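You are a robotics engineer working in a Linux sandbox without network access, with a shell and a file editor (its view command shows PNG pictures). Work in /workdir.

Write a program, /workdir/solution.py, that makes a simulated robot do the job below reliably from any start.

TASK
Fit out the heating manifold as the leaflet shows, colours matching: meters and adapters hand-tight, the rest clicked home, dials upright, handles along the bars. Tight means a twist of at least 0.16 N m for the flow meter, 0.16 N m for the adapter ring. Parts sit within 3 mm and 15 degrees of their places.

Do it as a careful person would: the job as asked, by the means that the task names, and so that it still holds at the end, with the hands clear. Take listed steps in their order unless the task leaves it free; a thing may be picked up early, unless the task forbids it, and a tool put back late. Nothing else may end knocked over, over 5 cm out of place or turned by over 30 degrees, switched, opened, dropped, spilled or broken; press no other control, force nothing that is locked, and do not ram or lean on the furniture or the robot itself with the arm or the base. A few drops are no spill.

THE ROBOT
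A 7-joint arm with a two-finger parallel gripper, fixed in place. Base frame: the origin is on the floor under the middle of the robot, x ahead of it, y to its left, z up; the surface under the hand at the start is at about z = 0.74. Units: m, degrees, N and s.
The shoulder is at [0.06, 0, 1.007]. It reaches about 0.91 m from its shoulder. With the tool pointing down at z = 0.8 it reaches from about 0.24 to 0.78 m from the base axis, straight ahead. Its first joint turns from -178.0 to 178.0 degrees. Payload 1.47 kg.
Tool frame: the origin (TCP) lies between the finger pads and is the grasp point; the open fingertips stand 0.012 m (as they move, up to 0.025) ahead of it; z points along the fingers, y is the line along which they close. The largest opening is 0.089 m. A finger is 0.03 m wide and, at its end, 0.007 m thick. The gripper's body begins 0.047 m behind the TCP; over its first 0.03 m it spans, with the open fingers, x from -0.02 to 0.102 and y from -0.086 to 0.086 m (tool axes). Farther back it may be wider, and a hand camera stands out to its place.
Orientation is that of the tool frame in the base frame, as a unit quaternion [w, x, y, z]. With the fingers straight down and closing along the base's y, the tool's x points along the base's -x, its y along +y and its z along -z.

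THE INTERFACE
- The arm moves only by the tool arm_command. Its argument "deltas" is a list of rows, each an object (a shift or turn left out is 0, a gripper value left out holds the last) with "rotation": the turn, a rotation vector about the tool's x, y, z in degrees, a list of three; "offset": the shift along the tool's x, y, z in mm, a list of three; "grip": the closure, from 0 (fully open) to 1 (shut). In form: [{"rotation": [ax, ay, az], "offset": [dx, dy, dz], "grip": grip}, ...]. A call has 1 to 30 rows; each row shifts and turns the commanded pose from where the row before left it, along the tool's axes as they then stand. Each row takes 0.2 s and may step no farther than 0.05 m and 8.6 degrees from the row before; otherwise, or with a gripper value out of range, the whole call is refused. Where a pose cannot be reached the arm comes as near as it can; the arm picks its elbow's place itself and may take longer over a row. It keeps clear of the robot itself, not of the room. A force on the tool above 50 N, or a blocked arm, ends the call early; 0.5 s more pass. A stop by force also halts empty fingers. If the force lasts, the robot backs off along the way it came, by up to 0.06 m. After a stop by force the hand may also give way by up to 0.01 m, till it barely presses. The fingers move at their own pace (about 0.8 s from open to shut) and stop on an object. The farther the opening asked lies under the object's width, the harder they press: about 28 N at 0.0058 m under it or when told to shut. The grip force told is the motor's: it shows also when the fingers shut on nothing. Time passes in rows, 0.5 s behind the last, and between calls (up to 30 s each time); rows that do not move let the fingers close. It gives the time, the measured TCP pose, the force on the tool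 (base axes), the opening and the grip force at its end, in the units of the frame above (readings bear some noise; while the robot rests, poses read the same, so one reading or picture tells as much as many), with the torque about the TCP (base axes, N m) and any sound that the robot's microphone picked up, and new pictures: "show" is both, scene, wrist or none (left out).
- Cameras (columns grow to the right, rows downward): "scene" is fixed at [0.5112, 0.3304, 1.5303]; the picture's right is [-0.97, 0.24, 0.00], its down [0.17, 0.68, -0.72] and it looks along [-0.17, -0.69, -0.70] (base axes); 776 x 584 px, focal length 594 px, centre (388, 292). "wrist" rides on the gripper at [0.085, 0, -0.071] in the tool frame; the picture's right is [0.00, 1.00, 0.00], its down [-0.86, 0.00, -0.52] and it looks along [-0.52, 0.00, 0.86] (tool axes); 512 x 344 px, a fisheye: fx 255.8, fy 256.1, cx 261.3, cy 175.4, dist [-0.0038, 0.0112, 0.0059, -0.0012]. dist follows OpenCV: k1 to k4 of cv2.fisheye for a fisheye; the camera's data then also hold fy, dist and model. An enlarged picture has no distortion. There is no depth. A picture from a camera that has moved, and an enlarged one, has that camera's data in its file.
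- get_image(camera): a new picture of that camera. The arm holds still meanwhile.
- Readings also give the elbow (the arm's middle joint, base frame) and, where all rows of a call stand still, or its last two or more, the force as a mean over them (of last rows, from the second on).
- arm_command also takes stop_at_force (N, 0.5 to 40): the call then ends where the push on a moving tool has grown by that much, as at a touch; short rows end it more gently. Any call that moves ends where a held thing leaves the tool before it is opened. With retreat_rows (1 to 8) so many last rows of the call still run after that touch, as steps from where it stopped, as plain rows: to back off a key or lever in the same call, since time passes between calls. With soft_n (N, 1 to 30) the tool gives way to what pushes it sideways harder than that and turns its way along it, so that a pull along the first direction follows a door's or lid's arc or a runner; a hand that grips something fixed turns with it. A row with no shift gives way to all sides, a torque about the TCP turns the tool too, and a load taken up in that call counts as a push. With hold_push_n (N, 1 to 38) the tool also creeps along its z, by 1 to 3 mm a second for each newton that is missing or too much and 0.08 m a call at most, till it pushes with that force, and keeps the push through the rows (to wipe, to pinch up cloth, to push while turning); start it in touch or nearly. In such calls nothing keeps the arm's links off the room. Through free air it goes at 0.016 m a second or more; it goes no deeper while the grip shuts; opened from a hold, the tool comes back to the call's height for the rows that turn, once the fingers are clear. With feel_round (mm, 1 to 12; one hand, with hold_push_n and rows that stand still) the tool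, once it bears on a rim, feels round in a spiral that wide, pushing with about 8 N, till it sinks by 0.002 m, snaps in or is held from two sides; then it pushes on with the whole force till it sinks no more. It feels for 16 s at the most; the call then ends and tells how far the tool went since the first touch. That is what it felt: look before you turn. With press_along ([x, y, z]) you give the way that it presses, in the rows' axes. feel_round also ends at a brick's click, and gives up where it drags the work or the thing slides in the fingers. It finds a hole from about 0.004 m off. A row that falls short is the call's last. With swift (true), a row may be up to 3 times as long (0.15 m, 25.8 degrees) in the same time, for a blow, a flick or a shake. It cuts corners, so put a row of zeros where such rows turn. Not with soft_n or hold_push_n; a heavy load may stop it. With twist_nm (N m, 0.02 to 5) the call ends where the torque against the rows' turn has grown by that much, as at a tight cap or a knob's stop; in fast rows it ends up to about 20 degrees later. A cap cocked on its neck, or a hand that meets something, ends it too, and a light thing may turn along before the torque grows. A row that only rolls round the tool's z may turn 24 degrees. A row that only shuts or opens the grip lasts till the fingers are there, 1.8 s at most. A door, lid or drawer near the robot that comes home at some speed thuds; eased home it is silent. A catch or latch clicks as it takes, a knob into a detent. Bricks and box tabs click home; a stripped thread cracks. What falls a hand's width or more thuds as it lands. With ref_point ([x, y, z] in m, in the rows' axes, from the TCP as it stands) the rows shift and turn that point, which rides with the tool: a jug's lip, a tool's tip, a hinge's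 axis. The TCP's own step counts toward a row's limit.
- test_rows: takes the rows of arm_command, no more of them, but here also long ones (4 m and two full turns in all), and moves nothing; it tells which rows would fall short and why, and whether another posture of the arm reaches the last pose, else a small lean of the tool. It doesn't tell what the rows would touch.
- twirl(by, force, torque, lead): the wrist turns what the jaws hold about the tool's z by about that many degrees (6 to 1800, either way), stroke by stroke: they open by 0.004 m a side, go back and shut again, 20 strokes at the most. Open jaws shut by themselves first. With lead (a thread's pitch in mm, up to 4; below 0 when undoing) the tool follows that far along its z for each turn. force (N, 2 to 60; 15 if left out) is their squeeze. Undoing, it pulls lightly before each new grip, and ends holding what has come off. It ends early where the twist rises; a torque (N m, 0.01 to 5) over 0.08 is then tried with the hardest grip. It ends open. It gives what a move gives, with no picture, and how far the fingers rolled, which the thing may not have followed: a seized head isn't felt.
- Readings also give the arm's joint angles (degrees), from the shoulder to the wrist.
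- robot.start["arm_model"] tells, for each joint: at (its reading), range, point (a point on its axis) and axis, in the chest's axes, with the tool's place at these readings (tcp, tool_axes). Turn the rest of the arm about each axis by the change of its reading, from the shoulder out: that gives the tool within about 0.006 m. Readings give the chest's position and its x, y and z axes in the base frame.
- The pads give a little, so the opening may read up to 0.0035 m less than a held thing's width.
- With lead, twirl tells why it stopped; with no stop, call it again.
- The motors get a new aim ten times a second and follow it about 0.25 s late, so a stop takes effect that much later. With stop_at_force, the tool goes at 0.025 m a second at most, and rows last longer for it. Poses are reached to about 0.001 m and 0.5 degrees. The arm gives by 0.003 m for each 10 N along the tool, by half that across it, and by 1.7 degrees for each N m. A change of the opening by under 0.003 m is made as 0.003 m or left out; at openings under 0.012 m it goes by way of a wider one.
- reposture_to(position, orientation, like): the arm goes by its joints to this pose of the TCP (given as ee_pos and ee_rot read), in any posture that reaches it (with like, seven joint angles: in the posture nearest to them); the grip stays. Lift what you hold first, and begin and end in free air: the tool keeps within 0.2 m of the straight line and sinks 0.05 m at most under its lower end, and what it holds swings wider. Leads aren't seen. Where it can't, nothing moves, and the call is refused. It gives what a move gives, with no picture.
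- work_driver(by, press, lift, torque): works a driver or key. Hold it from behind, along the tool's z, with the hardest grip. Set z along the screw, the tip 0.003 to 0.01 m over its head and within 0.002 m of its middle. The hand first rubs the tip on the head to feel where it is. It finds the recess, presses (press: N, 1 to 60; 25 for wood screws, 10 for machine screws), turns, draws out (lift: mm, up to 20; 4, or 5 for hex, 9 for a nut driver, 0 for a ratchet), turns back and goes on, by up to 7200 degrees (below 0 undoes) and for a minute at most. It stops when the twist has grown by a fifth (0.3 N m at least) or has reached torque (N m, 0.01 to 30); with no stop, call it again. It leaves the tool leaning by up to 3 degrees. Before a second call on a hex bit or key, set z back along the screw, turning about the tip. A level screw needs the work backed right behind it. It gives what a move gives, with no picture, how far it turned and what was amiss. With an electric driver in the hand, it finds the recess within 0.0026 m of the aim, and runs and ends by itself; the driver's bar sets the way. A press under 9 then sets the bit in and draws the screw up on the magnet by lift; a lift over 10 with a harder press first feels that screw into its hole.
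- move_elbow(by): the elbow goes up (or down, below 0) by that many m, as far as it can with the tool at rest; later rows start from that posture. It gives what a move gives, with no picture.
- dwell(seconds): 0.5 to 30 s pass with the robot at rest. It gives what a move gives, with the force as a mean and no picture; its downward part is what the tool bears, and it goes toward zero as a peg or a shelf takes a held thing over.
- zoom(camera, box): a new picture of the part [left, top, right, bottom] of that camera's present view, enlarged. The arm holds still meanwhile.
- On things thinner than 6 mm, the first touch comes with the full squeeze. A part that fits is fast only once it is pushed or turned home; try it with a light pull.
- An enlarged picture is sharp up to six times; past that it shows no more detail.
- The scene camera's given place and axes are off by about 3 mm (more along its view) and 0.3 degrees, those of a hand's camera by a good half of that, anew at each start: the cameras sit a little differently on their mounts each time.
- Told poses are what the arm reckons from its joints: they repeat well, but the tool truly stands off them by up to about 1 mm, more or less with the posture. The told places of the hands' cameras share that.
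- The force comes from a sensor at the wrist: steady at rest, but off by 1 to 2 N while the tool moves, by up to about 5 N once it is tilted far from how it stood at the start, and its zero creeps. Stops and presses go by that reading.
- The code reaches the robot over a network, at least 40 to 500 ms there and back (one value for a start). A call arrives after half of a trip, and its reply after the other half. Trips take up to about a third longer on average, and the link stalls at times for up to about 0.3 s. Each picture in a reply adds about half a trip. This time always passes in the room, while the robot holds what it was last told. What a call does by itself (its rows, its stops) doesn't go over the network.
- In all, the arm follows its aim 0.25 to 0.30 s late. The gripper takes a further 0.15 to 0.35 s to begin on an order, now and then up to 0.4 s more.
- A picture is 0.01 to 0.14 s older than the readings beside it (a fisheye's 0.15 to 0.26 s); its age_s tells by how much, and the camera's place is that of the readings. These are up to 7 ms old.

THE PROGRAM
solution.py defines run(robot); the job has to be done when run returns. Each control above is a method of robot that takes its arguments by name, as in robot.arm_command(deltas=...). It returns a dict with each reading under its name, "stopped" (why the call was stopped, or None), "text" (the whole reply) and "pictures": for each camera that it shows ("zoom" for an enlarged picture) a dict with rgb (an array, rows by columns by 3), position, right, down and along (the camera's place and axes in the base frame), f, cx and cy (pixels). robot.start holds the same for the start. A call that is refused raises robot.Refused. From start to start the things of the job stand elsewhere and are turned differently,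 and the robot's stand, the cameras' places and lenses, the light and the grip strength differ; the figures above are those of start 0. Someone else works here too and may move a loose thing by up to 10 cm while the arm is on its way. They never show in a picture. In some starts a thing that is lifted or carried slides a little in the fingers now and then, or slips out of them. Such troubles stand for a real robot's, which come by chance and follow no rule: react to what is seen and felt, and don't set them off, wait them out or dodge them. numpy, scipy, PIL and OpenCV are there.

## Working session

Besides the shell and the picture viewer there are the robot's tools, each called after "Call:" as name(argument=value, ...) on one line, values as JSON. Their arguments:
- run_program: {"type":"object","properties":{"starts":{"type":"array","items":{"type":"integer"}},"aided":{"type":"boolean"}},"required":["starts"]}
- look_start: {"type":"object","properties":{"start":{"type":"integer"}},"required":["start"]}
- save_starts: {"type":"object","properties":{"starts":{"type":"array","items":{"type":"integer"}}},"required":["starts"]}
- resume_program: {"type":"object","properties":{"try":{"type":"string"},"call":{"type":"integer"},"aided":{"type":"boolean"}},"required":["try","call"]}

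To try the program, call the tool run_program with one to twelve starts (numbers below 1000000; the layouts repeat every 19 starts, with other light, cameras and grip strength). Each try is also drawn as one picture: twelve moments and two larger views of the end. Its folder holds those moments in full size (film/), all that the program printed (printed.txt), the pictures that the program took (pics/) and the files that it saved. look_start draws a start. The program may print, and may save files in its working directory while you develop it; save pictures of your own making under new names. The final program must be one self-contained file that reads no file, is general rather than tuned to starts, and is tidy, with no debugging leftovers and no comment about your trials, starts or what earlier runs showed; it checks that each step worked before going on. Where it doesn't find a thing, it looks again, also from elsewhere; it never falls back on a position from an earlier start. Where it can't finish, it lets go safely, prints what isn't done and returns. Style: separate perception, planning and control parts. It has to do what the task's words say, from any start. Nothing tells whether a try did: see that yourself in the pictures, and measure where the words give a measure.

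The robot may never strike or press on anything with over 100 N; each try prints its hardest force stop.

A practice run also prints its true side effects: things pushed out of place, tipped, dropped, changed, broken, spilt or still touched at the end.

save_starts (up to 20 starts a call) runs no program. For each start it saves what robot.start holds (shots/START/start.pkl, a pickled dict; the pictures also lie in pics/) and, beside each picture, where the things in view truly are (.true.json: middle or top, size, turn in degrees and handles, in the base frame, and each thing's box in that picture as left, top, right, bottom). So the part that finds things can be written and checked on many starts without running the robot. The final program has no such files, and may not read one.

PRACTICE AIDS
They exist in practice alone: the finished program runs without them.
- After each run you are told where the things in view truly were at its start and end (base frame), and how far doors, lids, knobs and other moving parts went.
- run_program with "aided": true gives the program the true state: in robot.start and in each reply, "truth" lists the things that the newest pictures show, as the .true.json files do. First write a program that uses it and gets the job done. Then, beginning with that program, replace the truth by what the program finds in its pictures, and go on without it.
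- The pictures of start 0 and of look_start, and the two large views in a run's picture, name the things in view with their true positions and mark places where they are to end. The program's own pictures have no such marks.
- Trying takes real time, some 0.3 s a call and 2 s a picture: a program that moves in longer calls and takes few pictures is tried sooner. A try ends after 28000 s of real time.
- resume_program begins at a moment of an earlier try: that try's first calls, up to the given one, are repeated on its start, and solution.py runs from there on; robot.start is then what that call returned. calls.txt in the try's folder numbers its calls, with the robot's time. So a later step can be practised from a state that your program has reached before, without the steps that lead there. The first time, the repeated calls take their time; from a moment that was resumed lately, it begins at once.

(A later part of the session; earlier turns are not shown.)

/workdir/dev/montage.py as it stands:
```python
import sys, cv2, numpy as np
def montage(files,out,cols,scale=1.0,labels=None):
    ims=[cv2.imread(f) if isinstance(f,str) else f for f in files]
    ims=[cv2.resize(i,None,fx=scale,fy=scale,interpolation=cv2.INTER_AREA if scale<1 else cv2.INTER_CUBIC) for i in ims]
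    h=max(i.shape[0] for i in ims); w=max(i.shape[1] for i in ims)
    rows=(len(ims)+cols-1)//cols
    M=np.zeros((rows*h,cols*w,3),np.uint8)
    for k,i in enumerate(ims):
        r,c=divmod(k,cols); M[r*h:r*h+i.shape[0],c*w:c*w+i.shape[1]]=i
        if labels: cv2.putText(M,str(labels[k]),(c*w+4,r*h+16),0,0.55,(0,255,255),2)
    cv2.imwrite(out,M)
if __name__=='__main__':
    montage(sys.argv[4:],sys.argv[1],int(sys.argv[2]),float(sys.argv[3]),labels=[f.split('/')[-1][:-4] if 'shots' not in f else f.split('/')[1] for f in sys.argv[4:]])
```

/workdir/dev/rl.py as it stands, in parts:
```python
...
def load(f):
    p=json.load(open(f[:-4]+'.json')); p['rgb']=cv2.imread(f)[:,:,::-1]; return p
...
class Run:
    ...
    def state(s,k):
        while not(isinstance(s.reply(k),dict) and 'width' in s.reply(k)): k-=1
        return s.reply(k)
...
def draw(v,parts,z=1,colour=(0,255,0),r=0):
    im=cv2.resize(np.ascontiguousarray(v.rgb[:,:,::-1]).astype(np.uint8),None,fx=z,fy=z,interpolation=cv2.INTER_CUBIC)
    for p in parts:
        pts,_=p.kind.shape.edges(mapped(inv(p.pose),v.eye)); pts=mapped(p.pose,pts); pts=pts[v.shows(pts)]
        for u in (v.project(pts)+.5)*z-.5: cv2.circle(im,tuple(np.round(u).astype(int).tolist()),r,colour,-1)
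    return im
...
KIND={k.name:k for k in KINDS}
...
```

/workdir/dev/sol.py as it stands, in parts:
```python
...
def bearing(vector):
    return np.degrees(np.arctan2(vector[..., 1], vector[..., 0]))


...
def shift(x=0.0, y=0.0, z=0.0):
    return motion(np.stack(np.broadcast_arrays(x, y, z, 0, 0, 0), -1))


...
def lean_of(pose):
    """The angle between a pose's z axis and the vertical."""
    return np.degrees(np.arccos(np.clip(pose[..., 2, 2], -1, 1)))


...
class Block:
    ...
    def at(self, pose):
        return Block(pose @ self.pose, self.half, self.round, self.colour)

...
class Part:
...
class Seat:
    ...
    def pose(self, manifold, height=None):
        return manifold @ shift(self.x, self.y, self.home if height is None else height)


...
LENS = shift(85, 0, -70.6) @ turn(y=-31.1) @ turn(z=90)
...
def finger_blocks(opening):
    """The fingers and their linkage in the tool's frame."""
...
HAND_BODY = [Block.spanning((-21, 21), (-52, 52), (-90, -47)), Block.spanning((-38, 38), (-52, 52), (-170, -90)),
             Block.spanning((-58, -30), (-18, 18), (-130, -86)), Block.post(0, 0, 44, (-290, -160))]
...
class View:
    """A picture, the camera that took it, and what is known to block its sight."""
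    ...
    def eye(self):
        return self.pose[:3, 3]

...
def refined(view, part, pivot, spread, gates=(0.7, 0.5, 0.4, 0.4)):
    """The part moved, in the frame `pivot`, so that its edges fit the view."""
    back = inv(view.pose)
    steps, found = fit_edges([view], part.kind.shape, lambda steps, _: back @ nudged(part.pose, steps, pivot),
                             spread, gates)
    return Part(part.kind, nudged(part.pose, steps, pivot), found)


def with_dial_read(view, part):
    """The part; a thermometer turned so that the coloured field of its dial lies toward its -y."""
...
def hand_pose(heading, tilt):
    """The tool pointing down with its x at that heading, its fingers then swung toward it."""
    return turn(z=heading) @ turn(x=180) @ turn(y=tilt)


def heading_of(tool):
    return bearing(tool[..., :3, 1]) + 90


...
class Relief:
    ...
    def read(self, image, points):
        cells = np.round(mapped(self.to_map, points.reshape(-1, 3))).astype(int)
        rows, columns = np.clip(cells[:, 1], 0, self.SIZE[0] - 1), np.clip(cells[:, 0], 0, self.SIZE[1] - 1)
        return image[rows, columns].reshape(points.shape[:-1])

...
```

```bash
cd /workdir/dev; export OMP_NUM_THREADS=1; python3 -c "import build" ; cat > t_dial.py <<'EOF'
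from rl import *
import re
names=sorted({os.path.basename(d) for d in glob.glob('/workdir/runs/02[1-4]_start*')})
for name in names:
    try: R=Run(name)
    except Exception as e: print(name,'no log'); continue
    lines=open(R.dir+'/log.txt').read().split('\n')
    seat=None; out=[]
    for i,l in enumerate(lines):
        if l.startswith('SEAT'): seat=l
        if seat and 'thermometer' in seat and l.strip().startswith('inserted'):
            m=re.match(r'\s*#(\d+) zoom',lines[i+1])
            if not m: continue
            k=int(m.group(1))
            col=seat.split()[1]
            before=l.strip()
            rolled='twist=0.1' in lines[i+2]
            d=0
            if rolled: d=R.state(k+1)['joint angles'][6]-R.state(k)['joint angles'][6]
            print(name,col,k,before,'ROLL %.1f'%d if rolled else '')
EOF
python3 t_dial.py
```

```text
021_start38 red 1111 inserted 0.0 over rest TRUE-est [-0.1 -0.6 -0.1] tilt 0 yaw -134.0(est -135) 
021_start38 blue 1137 inserted -0.2 over rest TRUE-est [-0.4 -0.5  0.2] tilt 0 yaw -133.0(est -135) ROLL 3.3
021_start39 blue 1251 inserted -0.4 over rest TRUE-est [ 0.1 -0.1  0.1] tilt 0 yaw -91.0(est -90) 
021_start40 red 1060 inserted -0.6 over rest TRUE-est [-0.3  0.8  0.5] tilt 1 yaw -90.0(est -90) 
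021_start40 blue 1120 inserted -0.6 over rest TRUE-est [-0.5 -0.3  0.5] tilt 0 yaw -88.0(est -90) 
021_start41 red 1061 inserted 1.9 over rest TRUE-est [0.  0.4 0. ] tilt 0 yaw -94.0(est -90) 
021_start41 blue 1106 inserted -1.4 over rest TRUE-est [-1.7  0.1  1.3] tilt 0 yaw -90.0(est -90) 
021_start42 red 1110 inserted -0.1 over rest TRUE-est [-0.2 -0.3  0. ] tilt 0 yaw -92.0(est -90) 
021_start42 blue 1153 inserted -0.6 over rest TRUE-est [-0.3  0.3  0.5] tilt 0 yaw -88.0(est -90) 
021_start43 red 900 inserted -0.9 over rest TRUE-est [-0.5  0.9  0. ] tilt 2 yaw -89.0(est -90) 
021_start43 blue 927 inserted 2.4 over rest TRUE-est [0.3 0.5 0.6] tilt 1 yaw -91.0(est -90) 
021_start44 no log
021_start45 red 1166 inserted 0.0 over rest TRUE-est [ 0.6 -0.5  0.9] tilt 2 yaw -90.0(est -90) 
021_start45 blue 1194 inserted -1.0 over rest TRUE-est [-1.  -0.3 -0.1] tilt 1 yaw -92.0(est -90) 
021_start46 red 1119 inserted -0.6 over rest TRUE-est [-0.9  0.4 -0.4] tilt 2 yaw -89.0(est -90) 
021_start46 blue 1163 inserted 1.0 over rest TRUE-est [-0.8 -0.5 -0.1] tilt 0 yaw -91.0(est -90) ROLL -4.3
021_start47 red 1172 inserted 0.2 over rest TRUE-est [-0.7  0.3 -0.1] tilt 1 yaw -91.0(est -90) 
021_start47 blue 1217 inserted 2.3 over rest TRUE-est [-1.   0.5 -0.3] tilt 1 yaw -88.0(est -90) 
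021_start48 red 1104 inserted 0.1 over rest TRUE-est [-0.2 -0.1 -0.1] tilt 1 yaw -90.0(est -90) 
021_start48 blue 1131 inserted -0.5 over rest TRUE-est [-0.8 -0.5  0.5] tilt 1 yaw -86.0(est -90) 
021_start49 red 925 inserted 0.1 over rest TRUE-est [2.7 3.1 4.9] tilt 4 yaw -86.0(est -90) ROLL -3.3
021_start49 blue 989 inserted -0.4 over rest TRUE-est [ 0.4 -0.4  0.4] tilt 1 yaw -93.0(est -90) 
022_start50 red 843 inserted 0.7 over rest TRUE-est [1.4 0.5 0.3] tilt 1 yaw -91.0(est -90) 
022_start50 blue 895 inserted -4.4 over rest TRUE-est [ 6.4 -0.7  5.5] tilt 3 yaw -87.0(est -90) 
022_start51 red 795 inserted -0.1 over rest TRUE-est [-0.1 -0.5  0.1] tilt 0 yaw -89.0(est -90) 
022_start51 blue 839 inserted 0.1 over rest TRUE-est [-0.1  0.6 -0.1] tilt 0 yaw -91.0(est -90) 
022_start52 red 920 inserted -0.9 over rest TRUE-est [ 0.5 -0.4  0.7] tilt 1 yaw -91.0(est -90) 
022_start52 blue 966 inserted 1.8 over rest TRUE-est [-0.7  0.2  0. ] tilt 1 yaw -84.0(est -90) 
022_start53 red 787 inserted -0.6 over rest TRUE-est [ 0.1 -0.1  0.5] tilt 0 yaw -94.0(est -90) 
022_start53 blue 813 inserted -0.6 over rest TRUE-est [-0.7 -0.9  0.6] tilt 0 yaw -88.0(est -91) 
022_start54 red 812 inserted -0.8 over rest TRUE-est [-0.1 -0.  -0.1] tilt 1 yaw -94.0(est -90) 
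022_start54 blue 861 inserted 2.1 over rest TRUE-est [-0.8  0.9 -0. ] tilt 0 yaw -90.0(est -90) 
022_start55 red 846 inserted -0.3 over rest TRUE-est [-0.1  0.8  0.2] tilt 1 yaw -91.0(est -90) 
022_start55 blue 872 inserted 0.1 over rest TRUE-est [ 0.4 -0.3 -0.1] tilt 1 yaw -92.0(est -90) 
022_start56 red 749 inserted -0.2 over rest TRUE-est [0.2 0.  0.2] tilt 2 yaw -87.0(est -90) 
022_start56 blue 777 inserted -0.2 over rest TRUE-est [-0.3 -0.6  0.2] tilt 1 yaw -87.0(est -90) 
022_start57 red 804 inserted -0.2 over rest TRUE-est [ 0.7 -0.7  0.2] tilt 0 yaw -134.0(est -135) 
022_start57 blue 830 inserted -0.6 over rest TRUE-est [0.  0.3 0.5] tilt 1 yaw -133.0(est -135) ROLL 3.0
022_start58 red 832 inserted 0.4 over rest TRUE-est [-0.5 -0.7 -0.4] tilt 1 yaw -90.0(est -90) ROLL -3.5
022_start58 blue 860 inserted 0.2 over rest TRUE-est [ 0.7 -0.3 -0.3] tilt 1 yaw -94.0(est -90) 
022_start59 red 868 inserted -1.1 over rest TRUE-est [-1.4  0.9  0.2] tilt 1 yaw -85.0(est -90) 
022_start59 blue 893 inserted -0.7 over rest TRUE-est [-0.6  0.5  0.9] tilt 0 yaw -87.0(est -90) 
022_start60 red 820 inserted -0.6 over rest TRUE-est [-0.3  0.7  0.6] tilt 0 yaw -89.0(est -90) 
022_start60 blue 864 inserted -2.2 over rest TRUE-est [-0.3  0.3  0.2] tilt 2 yaw -93.0(est -89) 
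022_start61 red 781 inserted 1.0 over rest TRUE-est [-0.3  0.4  0. ] tilt 1 yaw -90.0(est -90) 
022_start61 blue 826 inserted -0.8 over rest TRUE-est [-0.  -0.4  0.8] tilt 0 yaw -91.0(est -90) 
023_start62 red 788 inserted -0.6 over rest TRUE-est [-0.  -0.   0.5] tilt 0 yaw -90.0(est -90) 
023_start62 blue 813 inserted -0.5 over rest TRUE-est [ 0.2 -0.5  0.4] tilt 0 yaw -90.0(est -90) 
023_start63 red 711 inserted -0.7 over rest TRUE-est [-0.4 -0.4 -0.3] tilt 0 yaw -90.0(est -90) 
023_start63 blue 737 inserted -0.3 over rest TRUE-est [-0.1 -0.6  0.3] tilt 0 yaw -90.0(est -90) 
023_start64 red 735 inserted 0.3 over rest TRUE-est [-0.7  0.4 -0.3] tilt 3 yaw -90.0(est -90) 
023_start64 blue 763 inserted -0.4 over rest TRUE-est [-0.9  0.2  0.3] tilt 1 yaw -90.0(est -90) 
023_start65 red 814 inserted -0.3 over rest TRUE-est [ 0.1 -0.   0.3] tilt 0 yaw -89.0(est -90) ROLL 3.3
023_start65 blue 858 inserted 1.7 over rest TRUE-est [0.  0.1 0.3] tilt 0 yaw -90.0(est -90) 
023_start66 red 876 inserted -0.9 over rest TRUE-est [-0.5 -0.3 -0.2] tilt 0 yaw -90.0(est -90) 
023_start66 blue 920 inserted -0.1 over rest TRUE-est [-0.3 -0.3  0.2] tilt 1 yaw -90.0(est -90) 
023_start67 red 850 inserted -0.2 over rest TRUE-est [-0.2  0.   0.1] tilt 1 yaw -90.0(est -90) 
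023_start67 blue 879 inserted -0.5 over rest TRUE-est [0.1 0.  0.4] tilt 0 yaw -89.0(est -90) 
023_start68 red 848 inserted 0.3 over rest TRUE-est [-0.3 -0.1  0.7] tilt 1 yaw -90.0(est -91) 
023_start68 blue 894 inserted 0.2 over rest TRUE-est [-0.5 -0.1 -0.2] tilt 1 yaw -90.0(est -90) ROLL -2.9
023_start69 red 809 inserted 1.0 over rest TRUE-est [ 1.1  0.2 -0. ] tilt 1 yaw -89.0(est -90) 
023_start69 blue 857 inserted -0.0 over rest TRUE-est [1.1 0.1 0. ] tilt 1 yaw -90.0(est -90) 
023_start70 red 766 inserted -0.3 over rest TRUE-est [0.3 0.1 0.3] tilt 1 yaw -90.0(est -90) 
023_start70 blue 810 inserted 0.2 over rest TRUE-est [ 0.2  0.5 -0.2] tilt 2 yaw -90.0(est -90) 
023_start71 red 904 inserted -0.8 over rest TRUE-est [-0.   0.6  0.6] tilt 1 yaw -90.0(est -90) 
023_start71 blue 948 inserted -0.4 over rest TRUE-est [0.  0.1 0.3] tilt 0 yaw -90.0(est -90) 
023_start72 red 782 inserted 0.5 over rest TRUE-est [-0.4  0.5  0.6] tilt 0 yaw -90.0(est -90) ROLL -4.4
023_start72 blue 809 inserted -1.9 over rest TRUE-est [-0.   0.8  0. ] tilt 1 yaw -89.0(est -90) ROLL -3.7
023_start73 red 808 inserted -0.2 over rest TRUE-est [0.4 0.4 0.1] tilt 1 yaw -90.0(est -90) 
023_start73 blue 852 inserted -0.6 over rest TRUE-est [ 0.1 -0.   0.5] tilt 0 yaw -89.0(est -90) 
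024_start74 red 797 inserted -0.3 over rest TRUE-est [0.1 0.3 0.2] tilt 0 yaw -90.0(est -90) 
024_start74 blue 822 inserted -0.3 over rest TRUE-est [-0.  -0.2  0.2] tilt 0 yaw -90.0(est -90) 
024_start75 red 743 inserted -0.5 over rest TRUE-est [1.  0.5 0.4] tilt 0 yaw -90.0(est -90) 
024_start75 blue 818 inserted 0.6 over rest TRUE-est [0.7 0.5 0.3] tilt 1 yaw -91.0(est -90) 
024_start76 red 804 inserted -0.8 over rest TRUE-est [ 1.7 -0.1 -0.2] tilt 1 yaw -135.0(est -135) 
024_start76 blue 829 inserted -1.0 over rest TRUE-est [ 0.6 -0.4  0. ] tilt 1 yaw -135.0(est -135) ROLL -4.2
024_start77 red 790 inserted -0.6 over rest TRUE-est [0.2 0.6 0.6] tilt 0 yaw -90.0(est -90) 
024_start77 blue 816 inserted -0.2 over rest TRUE-est [0.2 0.7 0.2] tilt 0 yaw -89.0(est -90) 
024_start78 red 844 inserted -0.0 over rest TRUE-est [ 0.   0.2 -0.1] tilt 0 yaw -90.0(est -90) 
024_start78 blue 870 inserted -0.3 over rest TRUE-est [-0.2  0.5  0.2] tilt 0 yaw -90.0(est -90) 
024_start79 red 810 inserted 0.3 over rest TRUE-est [ 0.1 -0.4 -0.3] tilt 1 yaw -90.0(est -90) 
024_start79 blue 855 inserted -0.6 over rest TRUE-est [-0.2 -0.3  0.6] tilt 1 yaw -89.0(est -89) 
024_start80 red 798 inserted 0.0 over rest TRUE-est [-0.3 -0.4 -0.1] tilt 0 yaw -90.0(est -90) 
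024_start80 blue 841 inserted -1.4 over rest TRUE-est [-0.4 -0.3  0.3] tilt 1 yaw -89.0(est -90) 
024_start81 red 751 inserted -0.0 over rest TRUE-est [ 0.  -0.9 -0. ] tilt 1 yaw -90.0(est -90) 
024_start81 blue 778 inserted -0.5 over rest TRUE-est [-0.2 -0.9  0.4] tilt 0 yaw -90.0(est -90) 
024_start82 red 718 inserted -0.2 over rest TRUE-est [-0.7  0.3  0.2] tilt 1 yaw -90.0(est -90) 
024_start82 blue 746 inserted -0.9 over rest TRUE-est [ 0.1 -0.2 -0.1] tilt 3 yaw -91.0(est -91) 
024_start83 red 752 inserted -0.4 over rest TRUE-est [-0.3  0.3  0.5] tilt 1 yaw -91.0(est -90) 
024_start83 blue 777 inserted 0.3 over rest TRUE-est [-0.1  0.1 -0.3] tilt 0 yaw -90.0(est -90) 
024_start84 red 777 inserted -0.7 over rest TRUE-est [-0.1 -0.6  0.7] tilt 1 yaw -91.0(est -90) ROLL -2.9
024_start84 blue 823 inserted 0.0 over rest TRUE-est [-0.4 -0.2  0. ] tilt 0 yaw -90.0(est -90) 
024_start85 red 736 inserted -0.6 over rest TRUE-est [0.  0.2 0.5] tilt 1 yaw -90.0(est -90) 
024_start85 blue 779 inserted -0.1 over rest TRUE-est [0. 0. 0.] tilt 1 yaw -90.0(est -90) 
```

```bash
cd /workdir/runs/025_start111; ls; cat printed.txt; wc -l calls.txt; tail -130 calls.txt | cut -c1-200
```

```text
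calls.txt
film
film.png
pics
printed.txt
solution.py
flow meter on the flow bar at 62 mm: the flow meter slipped out of the fingers; trying again
Putting the part down: something is in the way on the table; trying again
All parts are fitted.
1010 calls.txt
881 1902.7 s arm_command
882 1907.6 s arm_command
883 1909.2 s arm_command
884 1909.5 s zoom
885 1911.5 s arm_command
886 1916.9 s arm_command
887 1918.1 s arm_command
888 1918.4 s zoom
889 1919.3 s zoom
890 1920.9 s arm_command
891 1923.1 s arm_command
892 1925.1 s arm_command
893 1928.3 s arm_command
894 1930.1 s arm_command
895 1930.4 s zoom
896 1932.0 s arm_command
897 1933.9 s arm_command
898 1935.7 s arm_command
899 1937.6 s arm_command
900 1939.5 s arm_command
901 1941.0 s arm_command
902 1942.6 s arm_command
903 1946.0 s arm_command
904 1947.3 s arm_command
905 1947.6 s zoom
906 1951.4 s arm_command
907 1952.6 s arm_command
908 1957.7 s arm_command
909 1959.8 s arm_command
910 1960.2 s zoom
911 1962.2 s arm_command
912 1967.3 s arm_command
913 1968.5 s arm_command
914 1968.9 s zoom
915 1970.7 s arm_command
916 1972.7 s arm_command
917 1975.5 s arm_command
918 1976.9 s arm_command
919 1978.3 s arm_command
920 1980.2 s arm_command
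921 1983.8 s arm_command
922 1986.1 s reposture_to
923 1987.3 s arm_command
924 1987.6 s zoom
925 1990.8 s arm_command
926 1992.1 s arm_command
927 1996.9 s arm_command
928 1998.5 s arm_command
929 1998.8 s zoom
930 2000.8 s arm_command
931 2005.7 s arm_command
932 2006.9 s arm_command
933 2007.2 s zoom
934 2008.0 s zoom
935 2009.5 s arm_command
936 2011.8 s arm_command
937 2013.8 s arm_command
938 2026.0 s arm_command
939 2027.8 s arm_command
940 2029.6 s arm_command
941 2031.5 s arm_command
942 2033.3 s arm_command
943 2035.1 s arm_command
944 2037.0 s arm_command
945 2039.0 s arm_command
946 2040.7 s arm_command
947 2043.3 s arm_command
948 2044.5 s arm_command
949 2044.9 s zoom
950 2048.3 s arm_command
951 2049.5 s arm_command
952 2054.4 s arm_command
953 2056.9 s arm_command
954 2057.2 s zoom
955 2060.1 s arm_command
956 2067.0 s arm_command
957 2068.4 s arm_command
958 2069.7 s arm_command
959 2070.0 s zoom
960 2071.8 s arm_command
961 2073.8 s arm_command
962 2076.4 s arm_command
963 2077.8 s arm_command
964 2079.2 s arm_command
965 2081.1 s arm_command
966 2083.9 s arm_command
967 2085.2 s arm_command
968 2085.5 s zoom
969 2088.8 s arm_command
970 2090.1 s arm_command
971 2095.1 s arm_command
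972 2097.3 s arm_command
973 2097.6 s zoom
974 2099.6 s arm_command
975 2104.3 s arm_command
976 2105.6 s arm_command
977 2105.9 s zoom
978 2107.7 s arm_command
979 2110.0 s arm_command
980 2112.5 s arm_command
981 2114.0 s arm_command
982 2115.6 s arm_command
983 2117.5 s arm_command
984 2121.1 s arm_command
985 2123.2 s reposture_to
986 2124.4 s arm_command
987 2124.7 s zoom
988 2128.1 s arm_command
989 2129.3 s arm_command
990 2134.4 s arm_command
991 2136.0 s arm_command
992 2136.3 s zoom
993 2138.3 s arm_command
994 2145.1 s arm_command
995 2146.5 s arm_command
996 2147.8 s arm_command
997 2148.1 s zoom
998 2148.8 s zoom
999 2150.3 s arm_command
1000 2152.6 s arm_command
1001 2155.5 s arm_command
1002 2157.3 s arm_command
1003 2159.2 s arm_command
1004 2161.0 s arm_command
1005 2162.8 s arm_command
1006 2164.7 s arm_command
1007 2166.6 s arm_command
1008 2168.4 s arm_command
1009 2170.1 s arm_command
1010 2172.6 s arm_command
```

```bash
cd /workdir/dev; ls ../runs/025_start111/pics | grep png | sort -n | tail -30 | tr '\n' ' '; cat montage.py
```

```text
892_zoom.png 897_zoom.png 901_zoom.png 902_zoom.png 911_zoom.png 923_zoom.png 928_zoom.png 932_zoom.png 941_zoom.png 946_zoom.png 950_zoom.png 951_zoom.png 958_zoom.png 968_zoom.png 973_zoom.png 977_zoom.png 987_zoom.png 992_zoom.png 996_zoom.png 997_zoom.png 1013_zoom.png 1018_zoom.png 1023_zoom.png 1032_zoom.png 1037_zoom.png 1041_zoom.png 1051_zoom.png 1057_zoom.png 1062_zoom.png 1063_zoom.png import sys, cv2, numpy as np
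def montage(files,out,cols,scale=1.0,labels=None):
    ims=[cv2.imread(f) if isinstance(f,str) else f for f in files]
    ims=[cv2.resize(i,None,fx=scale,fy=scale,interpolation=cv2.INTER_AREA if scale<1 else cv2.INTER_CUBIC) for i in ims]
    h=max(i.shape[0] for i in ims); w=max(i.shape[1] for i in ims)
    rows=(len(ims)+cols-1)//cols
    M=np.zeros((rows*h,cols*w,3),np.uint8)
    for k,i in enumerate(ims):
        r,c=divmod(k,cols); M[r*h:r*h+i.shape[0],c*w:c*w+i.shape[1]]=i
        if labels: cv2.putText(M,str(labels[k]),(c*w+4,r*h+16),0,0.55,(0,255,255),2)
    cv2.imwrite(out,M)
if __name__=='__main__':
    montage(sys.argv[4:],sys.argv[1],int(sys.argv[2]),float(sys.argv[3]),labels=[f.split('/')[-1][:-4] if 'shots' not in f else f.split('/')[1] for f in sys.argv[4:]])
```

```bash
cd /workdir/dev; P=../runs/025_start111/pics; python3 montage.py ../view/m.png 4 0.45 $P/892_zoom.png $P/897_zoom.png $P/901_zoom.png $P/902_zoom.png $P/911_zoom.png $P/923_zoom.png $P/928_zoom.png $P/932_zoom.png $P/941_zoom.png $P/946_zoom.png $P/950_zoom.png $P/958_zoom.png; python3 -c "
import cv2; print(cv2.imread('../view/m.png').shape)"
```

```text
(690, 920, 3)
```

View /workdir/view/m.png

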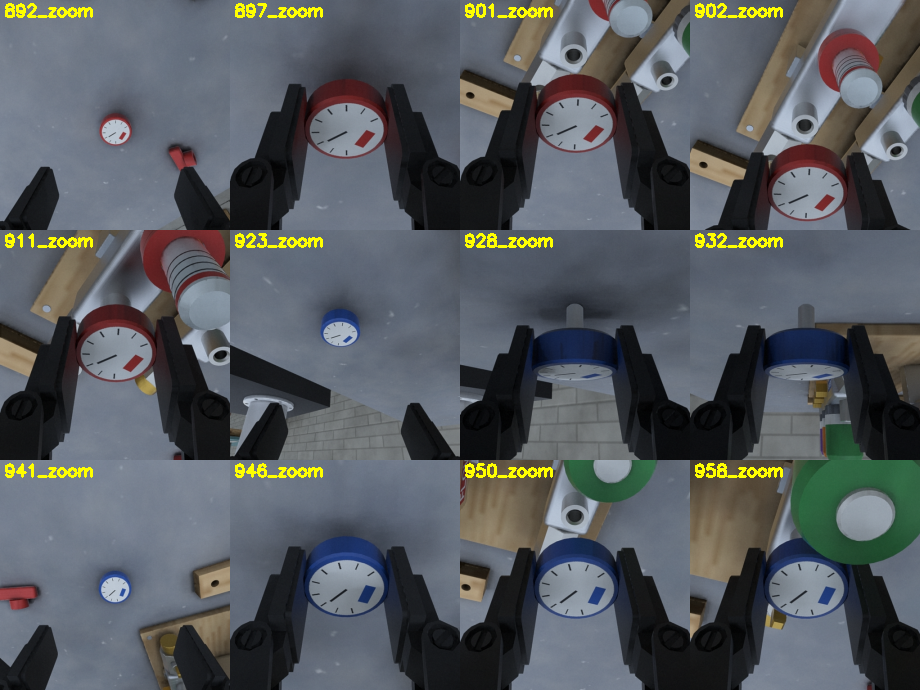

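```bash
cd /workdir/dev; export OMP_NUM_THREADS=1; grep -n "def as_slid" -A32 ../src/c_perception.py; grep -n "^class View" -A95 ../src/c_perception.py; sed -n 125,140p ../src/b_models.py
```

```text
366:def as_slid(view, part, pinch):
367-    """The held part if it has slid, or swung about the line between the pads, and else None."""
368-    def merit(guess):
369-        change = steps_of(inv(pinch) @ guess.pose @ inv(part.pose) @ pinch)
370-        sideways = norm(pinch[:2, :3] @ change[:3])
371-        return rating(view, guess) - 0.007 * norm(change[3:]) - 0.02 * min(sideways, 3)
372-
373-    slides = grid(np.arange(-9, 9.1, 1.5), [0], np.arange(-9, 15.1, 1.5), [0], [0], [0])
374-    slides = slides[np.argsort(norm(slides, axis=1))]
375-    guesses = []
376-    for swing in np.arange(-48, 49, 4):
377-        poses = nudged(part.pose, slides + swing * np.eye(6)[4], pinch)
378-        scores = agreement(view, part.kind, poses) - 0.002 * norm(slides, axis=1) - 0.0005 * abs(swing)
379-        guesses.append((scores.max() + (swing == 0), Part(part.kind, poses[scores.argmax()])))
380-    guesses = [guess for _, guess in sorted(guesses, key=lambda guess: -guess[0])[:5]]
381-    slid = max((refined(view, guess, pinch, [1.5, 0.3, 1.5, 0.3, 3, 0.5]) for guess in guesses), key=merit)
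382-    steady = refined(view, part, pinch, [0.2, 0.2, 0.2, 0.15, 0.2, 0.3])
383-    before, after = (view.project(mapped(guess.pose, part.kind.extremes)) for guess in (part, slid))
384-    way = norm(after - before, axis=1).max() * norm(part.middle - view.eye) / view.focal[0]
385-    return slid if way > 1.2 and merit(slid) > merit(steady) + 0.08 + 0.1 / way else None
386-
387-
388-def find_on_seat(view, seat, manifold):
389-    """The part that stands on a seat or is perched there askew, or None."""
390-    kind = seat.kind
391-    heights = np.arange(seat.home, seat.mouth + 6, 2.5) + kind.height / 2
392-    middles = grid(np.arange(-10, 11, 2), np.arange(-10, 11, 2), heights)
393-    middles = mapped(seat.pose(manifold, 0), middles[np.argsort(norm(middles[:, :2], axis=1), kind="stable")])
394-
395-    def best_place(attitude):
396-        poses = moved_to(attitude, middles) @ shift(z=-kind.height / 2)
397-        scores = agreement(view, kind, poses, 80)
398-        return scores.max(), Part(kind, poses[scores.argmax()])
5:class View:
6-    """A picture, the camera that took it, and what is known to block its sight."""
7-
8-    def __init__(self, picture, mount=np.eye(4), grey=None, screens=()):
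9-        self.rgb = np.asarray(picture["rgb"], np.float32)
10-        self.told = np.eye(4)
11-        axes = np.array([picture["right"], picture["down"], picture["along"]], float).T
12-        self.told[:3, :3] = Rotation.from_matrix(axes).as_matrix()
13-        self.told[:3, 3] = 1000 * np.asarray(picture["position"])
14-        self.pose = self.told @ mount
15-        self.focal = np.array([picture["f"], picture.get("fy") or picture["f"]])
16-        self.centre = np.array([picture["cx"], picture["cy"]]) - 0.5
17-        self.fisheye = picture.get("dist")
18-        self.screens = list(screens)
19-        self.known_slopes = {}
20-        self.grey = np.median(self.rgb[::4, ::4].reshape(-1, 3), 0) if grey is None else grey
21-
22-    @property
23-    def eye(self):
24-        return self.pose[:3, 3]
25-
26-    def bent(self, angle):
27-        return angle * np.polyval([*self.fisheye[::-1], 1], angle ** 2)
28-
29-    def pixels(self, local):
30-        """Where points given in the camera's frame show."""
31-        if self.fisheye is None:
32-            return self.centre + self.focal * local[..., :2] / np.maximum(local[..., 2:], 1e-3)
33-        off = norm(local[..., :2], axis=-1, keepdims=True) + 1e-9
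34-        return self.centre + self.focal * local[..., :2] / off * self.bent(np.arctan2(off, local[..., 2:]))
35-
36-    def project(self, points):
37-        return self.pixels(mapped(inv(self.pose), points))
38-
39-    def on_level(self, pixels, height):
40-        """The points at that height which the pixels look at."""
41-        flat = (pixels - self.centre) / self.focal
42-        ahead = np.ones_like(flat[..., :1])
43-        if self.fisheye is not None:
44-            angles = np.linspace(0, 1.5, 200)
45-            angle = np.interp(norm(flat, axis=-1, keepdims=True), self.bent(angles), angles)
46-            flat, ahead = unit(flat) * np.sin(angle), np.cos(angle)
47-        rays = np.concatenate([flat, ahead], -1) @ self.pose[:3, :3].T
48-        return self.eye + rays * (height - self.eye[2]) / np.minimum(rays[..., 2:], -0.02)
49-
50-    def contains(self, pixels, margin=2):
51-        return ((pixels > margin) & (pixels < np.array(self.rgb.shape[1::-1]) - 1 - margin)).all(-1)
52-
53-    @staticmethod
54-    def sample(image, pixels):
55-        """Interpolates an image at a two-dimensional array of pixels."""
56-        return cv2.remap(image, pixels.astype(np.float32), None, cv2.INTER_LINEAR, borderValue=0)
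57-
58-    @cached_property
59-    def balanced(self):
60-        """The picture with the table's grey at 1."""
61-        return cv2.GaussianBlur((self.rgb + 2) / (self.grey + 2).astype(np.float32), (0, 0), 0.6)
62-
63-    def shows(self, points):
64-        """Whether each point lies in the picture with nothing known in front of it."""
65-        shown = self.contains(self.project(points), 4)
66-        for screen in self.screens:
67-            shown &= ~screen.hides(points, self.eye)
68-        return shown
69-
70-    def slopes(self, scale):
71-        """The products xx, xy and yy of the picture's slopes per mm, for things of `scale` pixels a mm."""
72-        scale = 1.25 ** np.round(np.log(scale) / np.log(1.25))
73-        if scale not in self.known_slopes:
74-            smooth = cv2.GaussianBlur(self.balanced, (0, 0), 0.25 * scale)
75-            y, x = (slope * scale / (smooth.mean(2, keepdims=True) + 0.4) for slope in np.gradient(smooth, axis=(0, 1)))
76-            products = np.stack([(x * x).sum(2), (x * y).sum(2), (y * y).sum(2)], -1).astype(np.float32)
77-            self.known_slopes[scale] = cv2.GaussianBlur(products, (0, 0), 0.4 * scale)
78-        return self.known_slopes[scale]
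79-
80-    @cached_property
81-    def hsv(self):
82-        return cv2.split(cv2.cvtColor(self.balanced, cv2.COLOR_RGB2HSV))
83-
84-    def tint(self, middle, width, least):
85-        """How well each pixel lies in a range of hues with at least that saturation, from 0 to 1."""
86-        hue, saturation, value = self.hsv
87-        in_range = ramp(np.abs(wrap(hue - middle)), width + 5, width)
88-        return in_range * ramp(saturation, least - 0.1, least + 0.1) * ramp(value, 0.1, 0.2)
89-
90-    @cached_property
91-    def colours(self):
92-        """For each of COLOURS, how much each pixel looks like it, from 0 to 1."""
93-        (_, saturation, value), tint = self.hsv, self.tint
94-        pixel = (self.eye[2] - TABLE) / self.focal[0]
95-        small = cv2.resize(np.clip(100 * value, 60, 135).astype(np.uint8), None, fx=pixel / 5, fy=pixel / 5,
96-                           interpolation=cv2.INTER_AREA)
97-        ground = cv2.resize(cv2.medianBlur(small, 21), value.shape[::-1]).astype(np.float32) / 100
98-        plain = ramp(saturation, 0.35, 0.22)
99-        ridge = value / cv2.morphologyEx(value, cv2.MORPH_OPEN, np.ones((int(7 / pixel) * 2 + 1,) * 2))
100-        white = plain * ramp(value / ground, 1.0, 1.2)
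                hull=stack((21, 0, 47), (8, 47, 50)), rests=(0, 90, 180),
                holds=[Hold(30, 42, dip=14), Hold(25, 50, "z", cost=2)], straddle=21, shoulder=47)


def thermometer(colour):
    outline = [(0, 0), (4, 0), (4, 19.2, colour), (19, 19.2, colour), (19, 30.6, colour), (17.9, 32, colour),
               (16.2, 32, "white"), (0, 32)]
    return Kind(f"{colour} thermometer", Shape([Lathe(outline)]), colour, anchor=25,
                hull=stack((4, 0, 19), (19, 19, 32)), rests=(0, 49, 90, 180),
                holds=[Hold(26, 38, dip=7), Hold(22.5, 38, dip=7, cost=2), Hold(9, 9, cost=4)],
                straddle=27, shoulder=32, facings=(0,))


def handle(colour):
    bar = Block.spanning((-25.2, 25.2), (-4.7, 4.7), (13.7, 27.2), colour=colour)
    hub = Lathe([(6, 1.4, colour), (7.4, 0, colour), (10.3, 0, colour), (10.3, 14, colour), (6, 14)])
```

```bash
cd /workdir/dev; export OMP_NUM_THREADS=1; cat > t_dial2.py <<'EOF'
from rl import *
P='/workdir/runs/025_start111/pics/'
kind=KIND['red thermometer']
grey=np.median([View(load(P+f)).grey for f in ('892_zoom.png','897_zoom.png','941_zoom.png')],0)
ims=[]
carried=None
for f in ('897','901','911'):
    v=View(load(P+f+'_zoom.png'),np.eye(4),grey)
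    tool=v.told@inv(LENS)
    v.screens=[b.at(tool) for b in finger_blocks(38)+HAND_BODY[:1]]
    if carried is None: carried=inv(hand_pose(0,0))@shift(z=-kind.holds[0].tcp_height)
    part=Part(kind,tool@carried)
    raw=with_dial_read(v,part)
    seen=part
    for _ in range(3): seen=refined(v,seen,tool,[2,2,2,.3,1,.3],(1.5,1,.7,.5,.4))
    d=with_dial_read(v,seen)
    print(f,'tool',tool[:3,3],heading_of(tool),'raw',bearing(raw.pose[:3,0]),'refined',bearing(d.pose[:3,0]),d.match,(inv(tool)@seen.pose)[:3,3],lean_of(d.pose))
    carried=inv(tool)@d.pose
    ims.append(draw(v,[d],1))
montage(ims,'/workdir/view/m.png',3,0.8)
EOF
python3 t_dial2.py
```

```text
897 tool [486.6 308.6 782.6] -49.86393242003132 raw -72.8450714473314 refined -79.69158942627675 0.9016393442622951 [-0.9  0.9 44.9] 0.2007138645571284
901 tool [638.3  79.6 920. ] -61.02225212017018 raw -80.86682195648885 refined -94.44185283373895 0.8877005347593583 [-0.7  0.8 47.4] 0.3070276909571756
911 tool [637.6  81.2 879.2] -56.380817269197365 raw -76.04634719017328 refined -90.4475234257866 0.893048128342246 [-0.8  0.9 50.2] 0.8991459503196216
```

View /workdir/view/m.png

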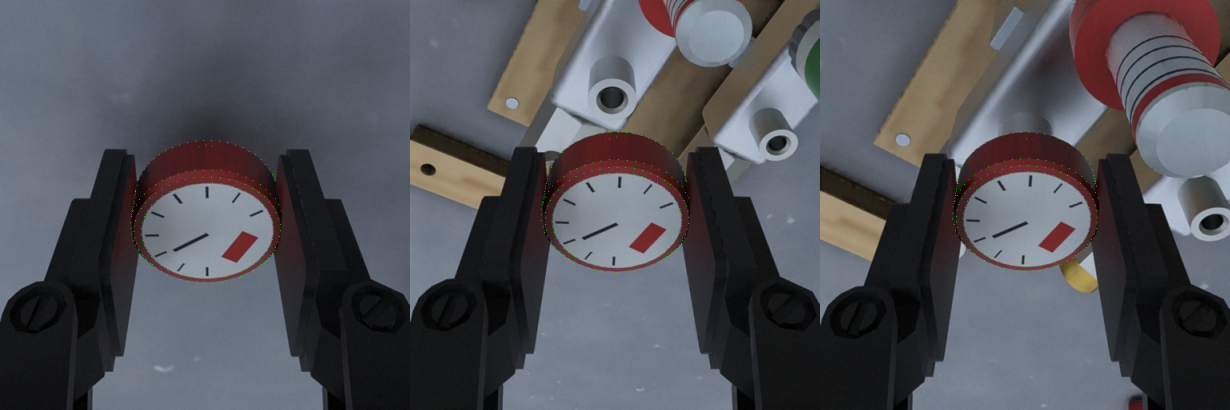

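```bash
cd /workdir/dev; cat trace.py | head -150; grep -n "with_dial_read" ../src/*.py; grep -n "^def fit_edges" -A40 ../src/c_perception.py
```

```text
# ---- development only: logs every call and step to log.txt / log.pkl
import pickle, time, traceback
np.set_printoptions(precision=1, suppress=True, linewidth=220)
class Tap:
    def __init__(s, robot):
        s.r=robot; s.start=robot.start; s.Refused=robot.Refused; s.calls=[]; s.f=open('log.txt','w'); s.truth=[]; s.fit=None; s.t=0; s.events=[]; s.now=[]; s.turned=0; s._print=print
    def say(s,*a): print(*a,file=s.f,flush=True)
    def local(s,p):
        b=s.fit and s.fit.bench
        return mapped(inv(b.measured),np.array(p)*1000) if b and b.measured is not None else np.array(p)*1000
    def __getattr__(s,name):
        def call(**kw):
            try: r=getattr(s.r,name)(**kw)
            except s.Refused as e:
                s.calls.append((name,kw,str(e))); s.say('   REFUSED',name,e); raise
            s.calls.append((name,kw,{k:({c:{a:b for a,b in p.items() if a!='rgb'} for c,p in v.items()} if k=='pictures' else v) for k,v in r.items() if k!='text'}))
            s.t=r.get('time',s.t)
            s.now=r.get('truth') or []
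            if r.get('pictures'): s.truth=r.get('truth') or []
            o={k:v for k,v in kw.items() if k not in('deltas','like','position','orientation','camera')}
            if 'deltas' in kw:
                o['n']=len(kw['deltas'])
                if 'grip' in kw['deltas'][0]: o['g']=round(89*(1-kw['deltas'][0]['grip']))
            if name in('zoom','get_image'): s.say('   #%d'%len(s.calls),name)
            else: s.say('   #%d t%.0f'%(len(s.calls),s.t),name[:7] if name!='arm_command' else '',' '.join('%s=%s'%(k[:5],v) for k,v in o.items()),s.local(r['ee_pos']),'F',np.array(r.get('mean force') or r['wrist_force']),'Mz',r['moment'][2],'w%.1f'%(r['width']*1000),'j7 %.0f'%r['joint angles'][6],r.get('heard') or '',(r['stopped'] or '')[:110])
            return r
        return call
    def true(s,part,truth=None):
        c=[t for t in truth or s.truth if t['name'].replace(' valve','')==part.kind.name]
        if not c: return ''
        t=min(c,key=lambda t:norm(np.array(t['centre'])*1000-part.middle))
        return 'TRUE-est %s tilt %s yaw %s(est %.0f)'%((np.array(t['centre'])*1000-part.middle)@s.fit.bench.manifold[:3,:3],t['tilt'],t['yaw'],bearing(part.pose[:3,0]))
def _hook(owner,name,after,before=None):
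    get=(lambda: owner[name]) if isinstance(owner,dict) else (lambda: getattr(owner,name)); f=get()
    def g(*a,**k):
        if before: before(*a,**k)
        r=f(*a,**k)
        if after: after(r,*a,**k)
        return r
    owner.__setitem__(name,g) if isinstance(owner,dict) else setattr(owner,name,g)
def _install(T):
    G=globals(); P=lambda p:'%s %s lean %.0f m%.2f'%(p.kind.name,T.local(p.middle/1000),lean_of(p.pose),p.match)
    _hook(Scout,'__init__',lambda r,s,*a:setattr(T,'fit',s))
    _hook(Fitter,'fit',None,lambda s,seat:T.say('SEAT',seat,'call',len(T.calls),'t',T.t))
    _hook(G,'spot_manifold',lambda r,*a:T.say('SPOT %.2f'%r[1]))
    _hook(G,'calibrate',lambda r,*a:T.say('CAL',np.round(steps_of(r[0]),2).tolist(),np.round(steps_of(r[1]),2).tolist(),'%.2f'%r[2]))
    _hook(Scout,'read_leaflet',lambda r,s:T.say('ORDER',r))
    _hook(Scout,'survey',lambda r,s,*a,**k:T.say('SURVEY',len(s.bench.loose),'call',len(T.calls),'\n      '+'\n      '.join(P(p) for p in s.bench.loose)))
    _hook(Scout,'sight',lambda r,s,p:T.say('  sight',P(r),'moved %.1f'%norm(r.middle-p.middle),T.true(r)))
    _hook(Bench,'take_in',lambda r,s,v:T.events.append(('view',len(T.calls),[(p.kind.name,p.pose,p.match) for p in r],[(p.kind.name,p.pose,p.match) for p in s.loose],[q.filled for q in s.seats],s.leaflet,T.fit.held and (T.fit.held.carried.kind.name,T.fit.held.carried.pose))))
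    _hook(Handler,'take',lambda r,s,*a:T.say('  took',s.held.hold,'tilt %.0f'%np.degrees(np.arcsin(s.held.tool[2,0])),'lean',s.held.lean,'cost %.1f'%s.held.cost,'open',s.held.opening,'call',len(T.calls)))
    _hook(Planner,'hindrance',lambda r,s,p:r and T.say('  HINDRANCE',P(r),'for',P(p)))
    _hook(Planner,'to_be_shut_in',lambda r,s,p:r and T.say('  SHUT IN',P(r)))
    def ih(r,v,p,pinch,tag):
        q=r or p
        T.say('  inhand',tag if r else '',steps_of(inv(pinch)@q.pose@inv(p.pose)@pinch) if r else '','m%.2f'%q.match,'lean %.0f'%lean_of(q.pose),T.true(q),'call',len(T.calls))
        T.events.append(('inhand',len(T.calls),p.kind.name,p.pose,q.pose,pinch,T.fit.arm.opening,tag))
    _hook(G,'as_pinched',lambda r,*a:ih(r,*a,'first'))
    _hook(G,'as_slid',lambda r,*a:ih(r,*a,'SLID'))
    Scout.look_at_held.__defaults__=(G['as_slid'],)
    _hook(G,'refit_manifold',lambda r,v,m,*a:T.say('   refit',steps_of(inv(m)@r)[:3]))
    _hook(Fitter,'insert',lambda r,s,seat:T.say('  inserted %.1f over rest'%(s.held_height()-seat.rest),T.true(Part(seat.kind,s.arm.pose@s.held.carried.pose),T.now)))
    _hook(Arm,'feel_round',None,lambda s:T.say('  FEEL at %.1f'%T.fit.held_height()))
    _hook(Fitter,'wind_back',lambda r,s,seat,a,b,t:setattr(T,'turned',t))
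    _hook(Fitter,'tighten',lambda r,s:T.say('  tighten',r,'turned %.0f'%T.turned,'Mz',s.arm.twist))
    _hook(Fitter,'push',lambda r,s,seat,f,c,k:T.say('  push',f[0],'clicked' if s.arm.clicks>c else 'NO CLICK','%.0f N'%T.calls[-1][2].get('mean force',[0,0,0])[2]))
    _hook(Fitter,'inspect',lambda r,s,seat:T.say('  INSPECT',r and (P(r),T.true(r)),'call',len(T.calls)))
    _hook(Arm,'reposture',None,lambda s,p,j:T.events.append(('repo',len(T.calls)+1,p,j,s.joints)))
    _hook(Setback,'__init__',lambda r,s,*a:T.say('SETBACK',*a,'call',len(T.calls)))
_run=run
def run(robot):
    T=Tap(robot); _install(T); t0=time.time(); G=globals(); said=[]
    G['print']=lambda *a,**k:(T._print(*a,**k) if k else said.append(' '.join(map(str,a))))
    try: _run(T)
    except Exception: traceback.print_exc(limit=-3); T.say(traceback.format_exc())
    finally:
        F=T.fit; G['print']=T._print
        pickle.dump(dict(calls=T.calls,events=T.events,start={k:v for k,v in T.start.items()},manifold=F.bench.measured,mount=F.cameras.mount,grey=F.cameras.grey),open('log.pkl','wb'))
        print('done %d/%d, setbacks %d, cpu %.0f s'%(sum(s.done for s in F.bench.seats),len(F.bench.seats),sum('again' in s for s in said),time.process_time()))
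../src/c_perception.py:326:def with_dial_read(view, part):
../src/c_perception.py:410:    return with_dial_read(view, part) if part.match > 0.66 and area > 0.4 * whole else None
../src/c_perception.py:557:                found.append((with_dial_read(self.view, part), share))
../src/f_job.py:160:        self.held.carried = Part(carried.kind, inv(tool) @ with_dial_read(view, seen or part).pose)
../src/f_job.py:387:            part = with_dial_read(self.cameras.zoom(part.middle, 190), part)
164:def fit_edges(views, shape, relative, spread, gates=(1.2, 0.8, 0.6, 0.4, 0.4), start=None):
165-    """Finds the unknowns for which the shape's edges lie on those in the views.
166-
167-    relative(unknowns, view) is the shape's pose in that camera's frame, and `spread` says how far
168-    from zero each unknown is expected. Returns them and the share of the edges that were found.
169-    """
170-    spread = np.maximum(np.asarray(spread, float), 1e-4)
171-    unknowns = np.zeros(len(spread)) if start is None else np.array(start, float)
172-    found = 0.0
173-    for gate in gates:
174-        rows, misses, weights = [], [], []
175-        for view in views:
176-            local = relative(unknowns, view)
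177-            points, directions = shape.edges(inv(local)[:3, 3])
178-            shown = view.shows(mapped(view.pose @ local, points))
179-            points, directions = points[shown], directions[shown]
180-            if len(points) < 10:
181-                continue
182-            pixels = view.pixels(mapped(local, points))
183-            normals = unit(view.pixels(mapped(local, points + 0.05 * directions)) - pixels)[:, ::-1] * [1, -1]
184-            scale = view.focal[0] / np.median(norm(mapped(local, points), axis=1))
185-            miss, strength = nearest_edges(view, pixels, normals, max(1.0, gate * scale))
186-            moved = [view.pixels(mapped(relative(unknowns + 0.01 * axis, view), points))
187-                     for axis in np.eye(len(spread))]
188-            slopes = [((other - pixels) * normals).sum(1) / 0.01 for other in moved]
189-            noise = max(0.5, 0.15 * scale)
190-            rows.append(np.array(slopes).T / noise)
191-            misses.append(miss / noise)
192-            weights.append(ramp(strength, 0.02, 0.12))
193-        if not rows:
194-            break
195-        rows, misses, weights = np.concatenate(rows), np.concatenate(misses), np.concatenate(weights)
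196-        step = np.zeros(len(spread))
197-        for _ in range(4):
198-            trust = 0.1 * weights / (1 + ((misses - rows @ step) * 0.4 / gate) ** 2)
199-            step = np.linalg.solve(rows.T * trust @ rows + np.diag(spread ** -2),
200-                                   rows.T * trust @ misses - unknowns / spread ** 2)
201-        unknowns += step
202-        found = np.mean((weights > 0.2) & (np.abs(misses - rows @ step) < 2))
203-    return unknowns, found
204-
```

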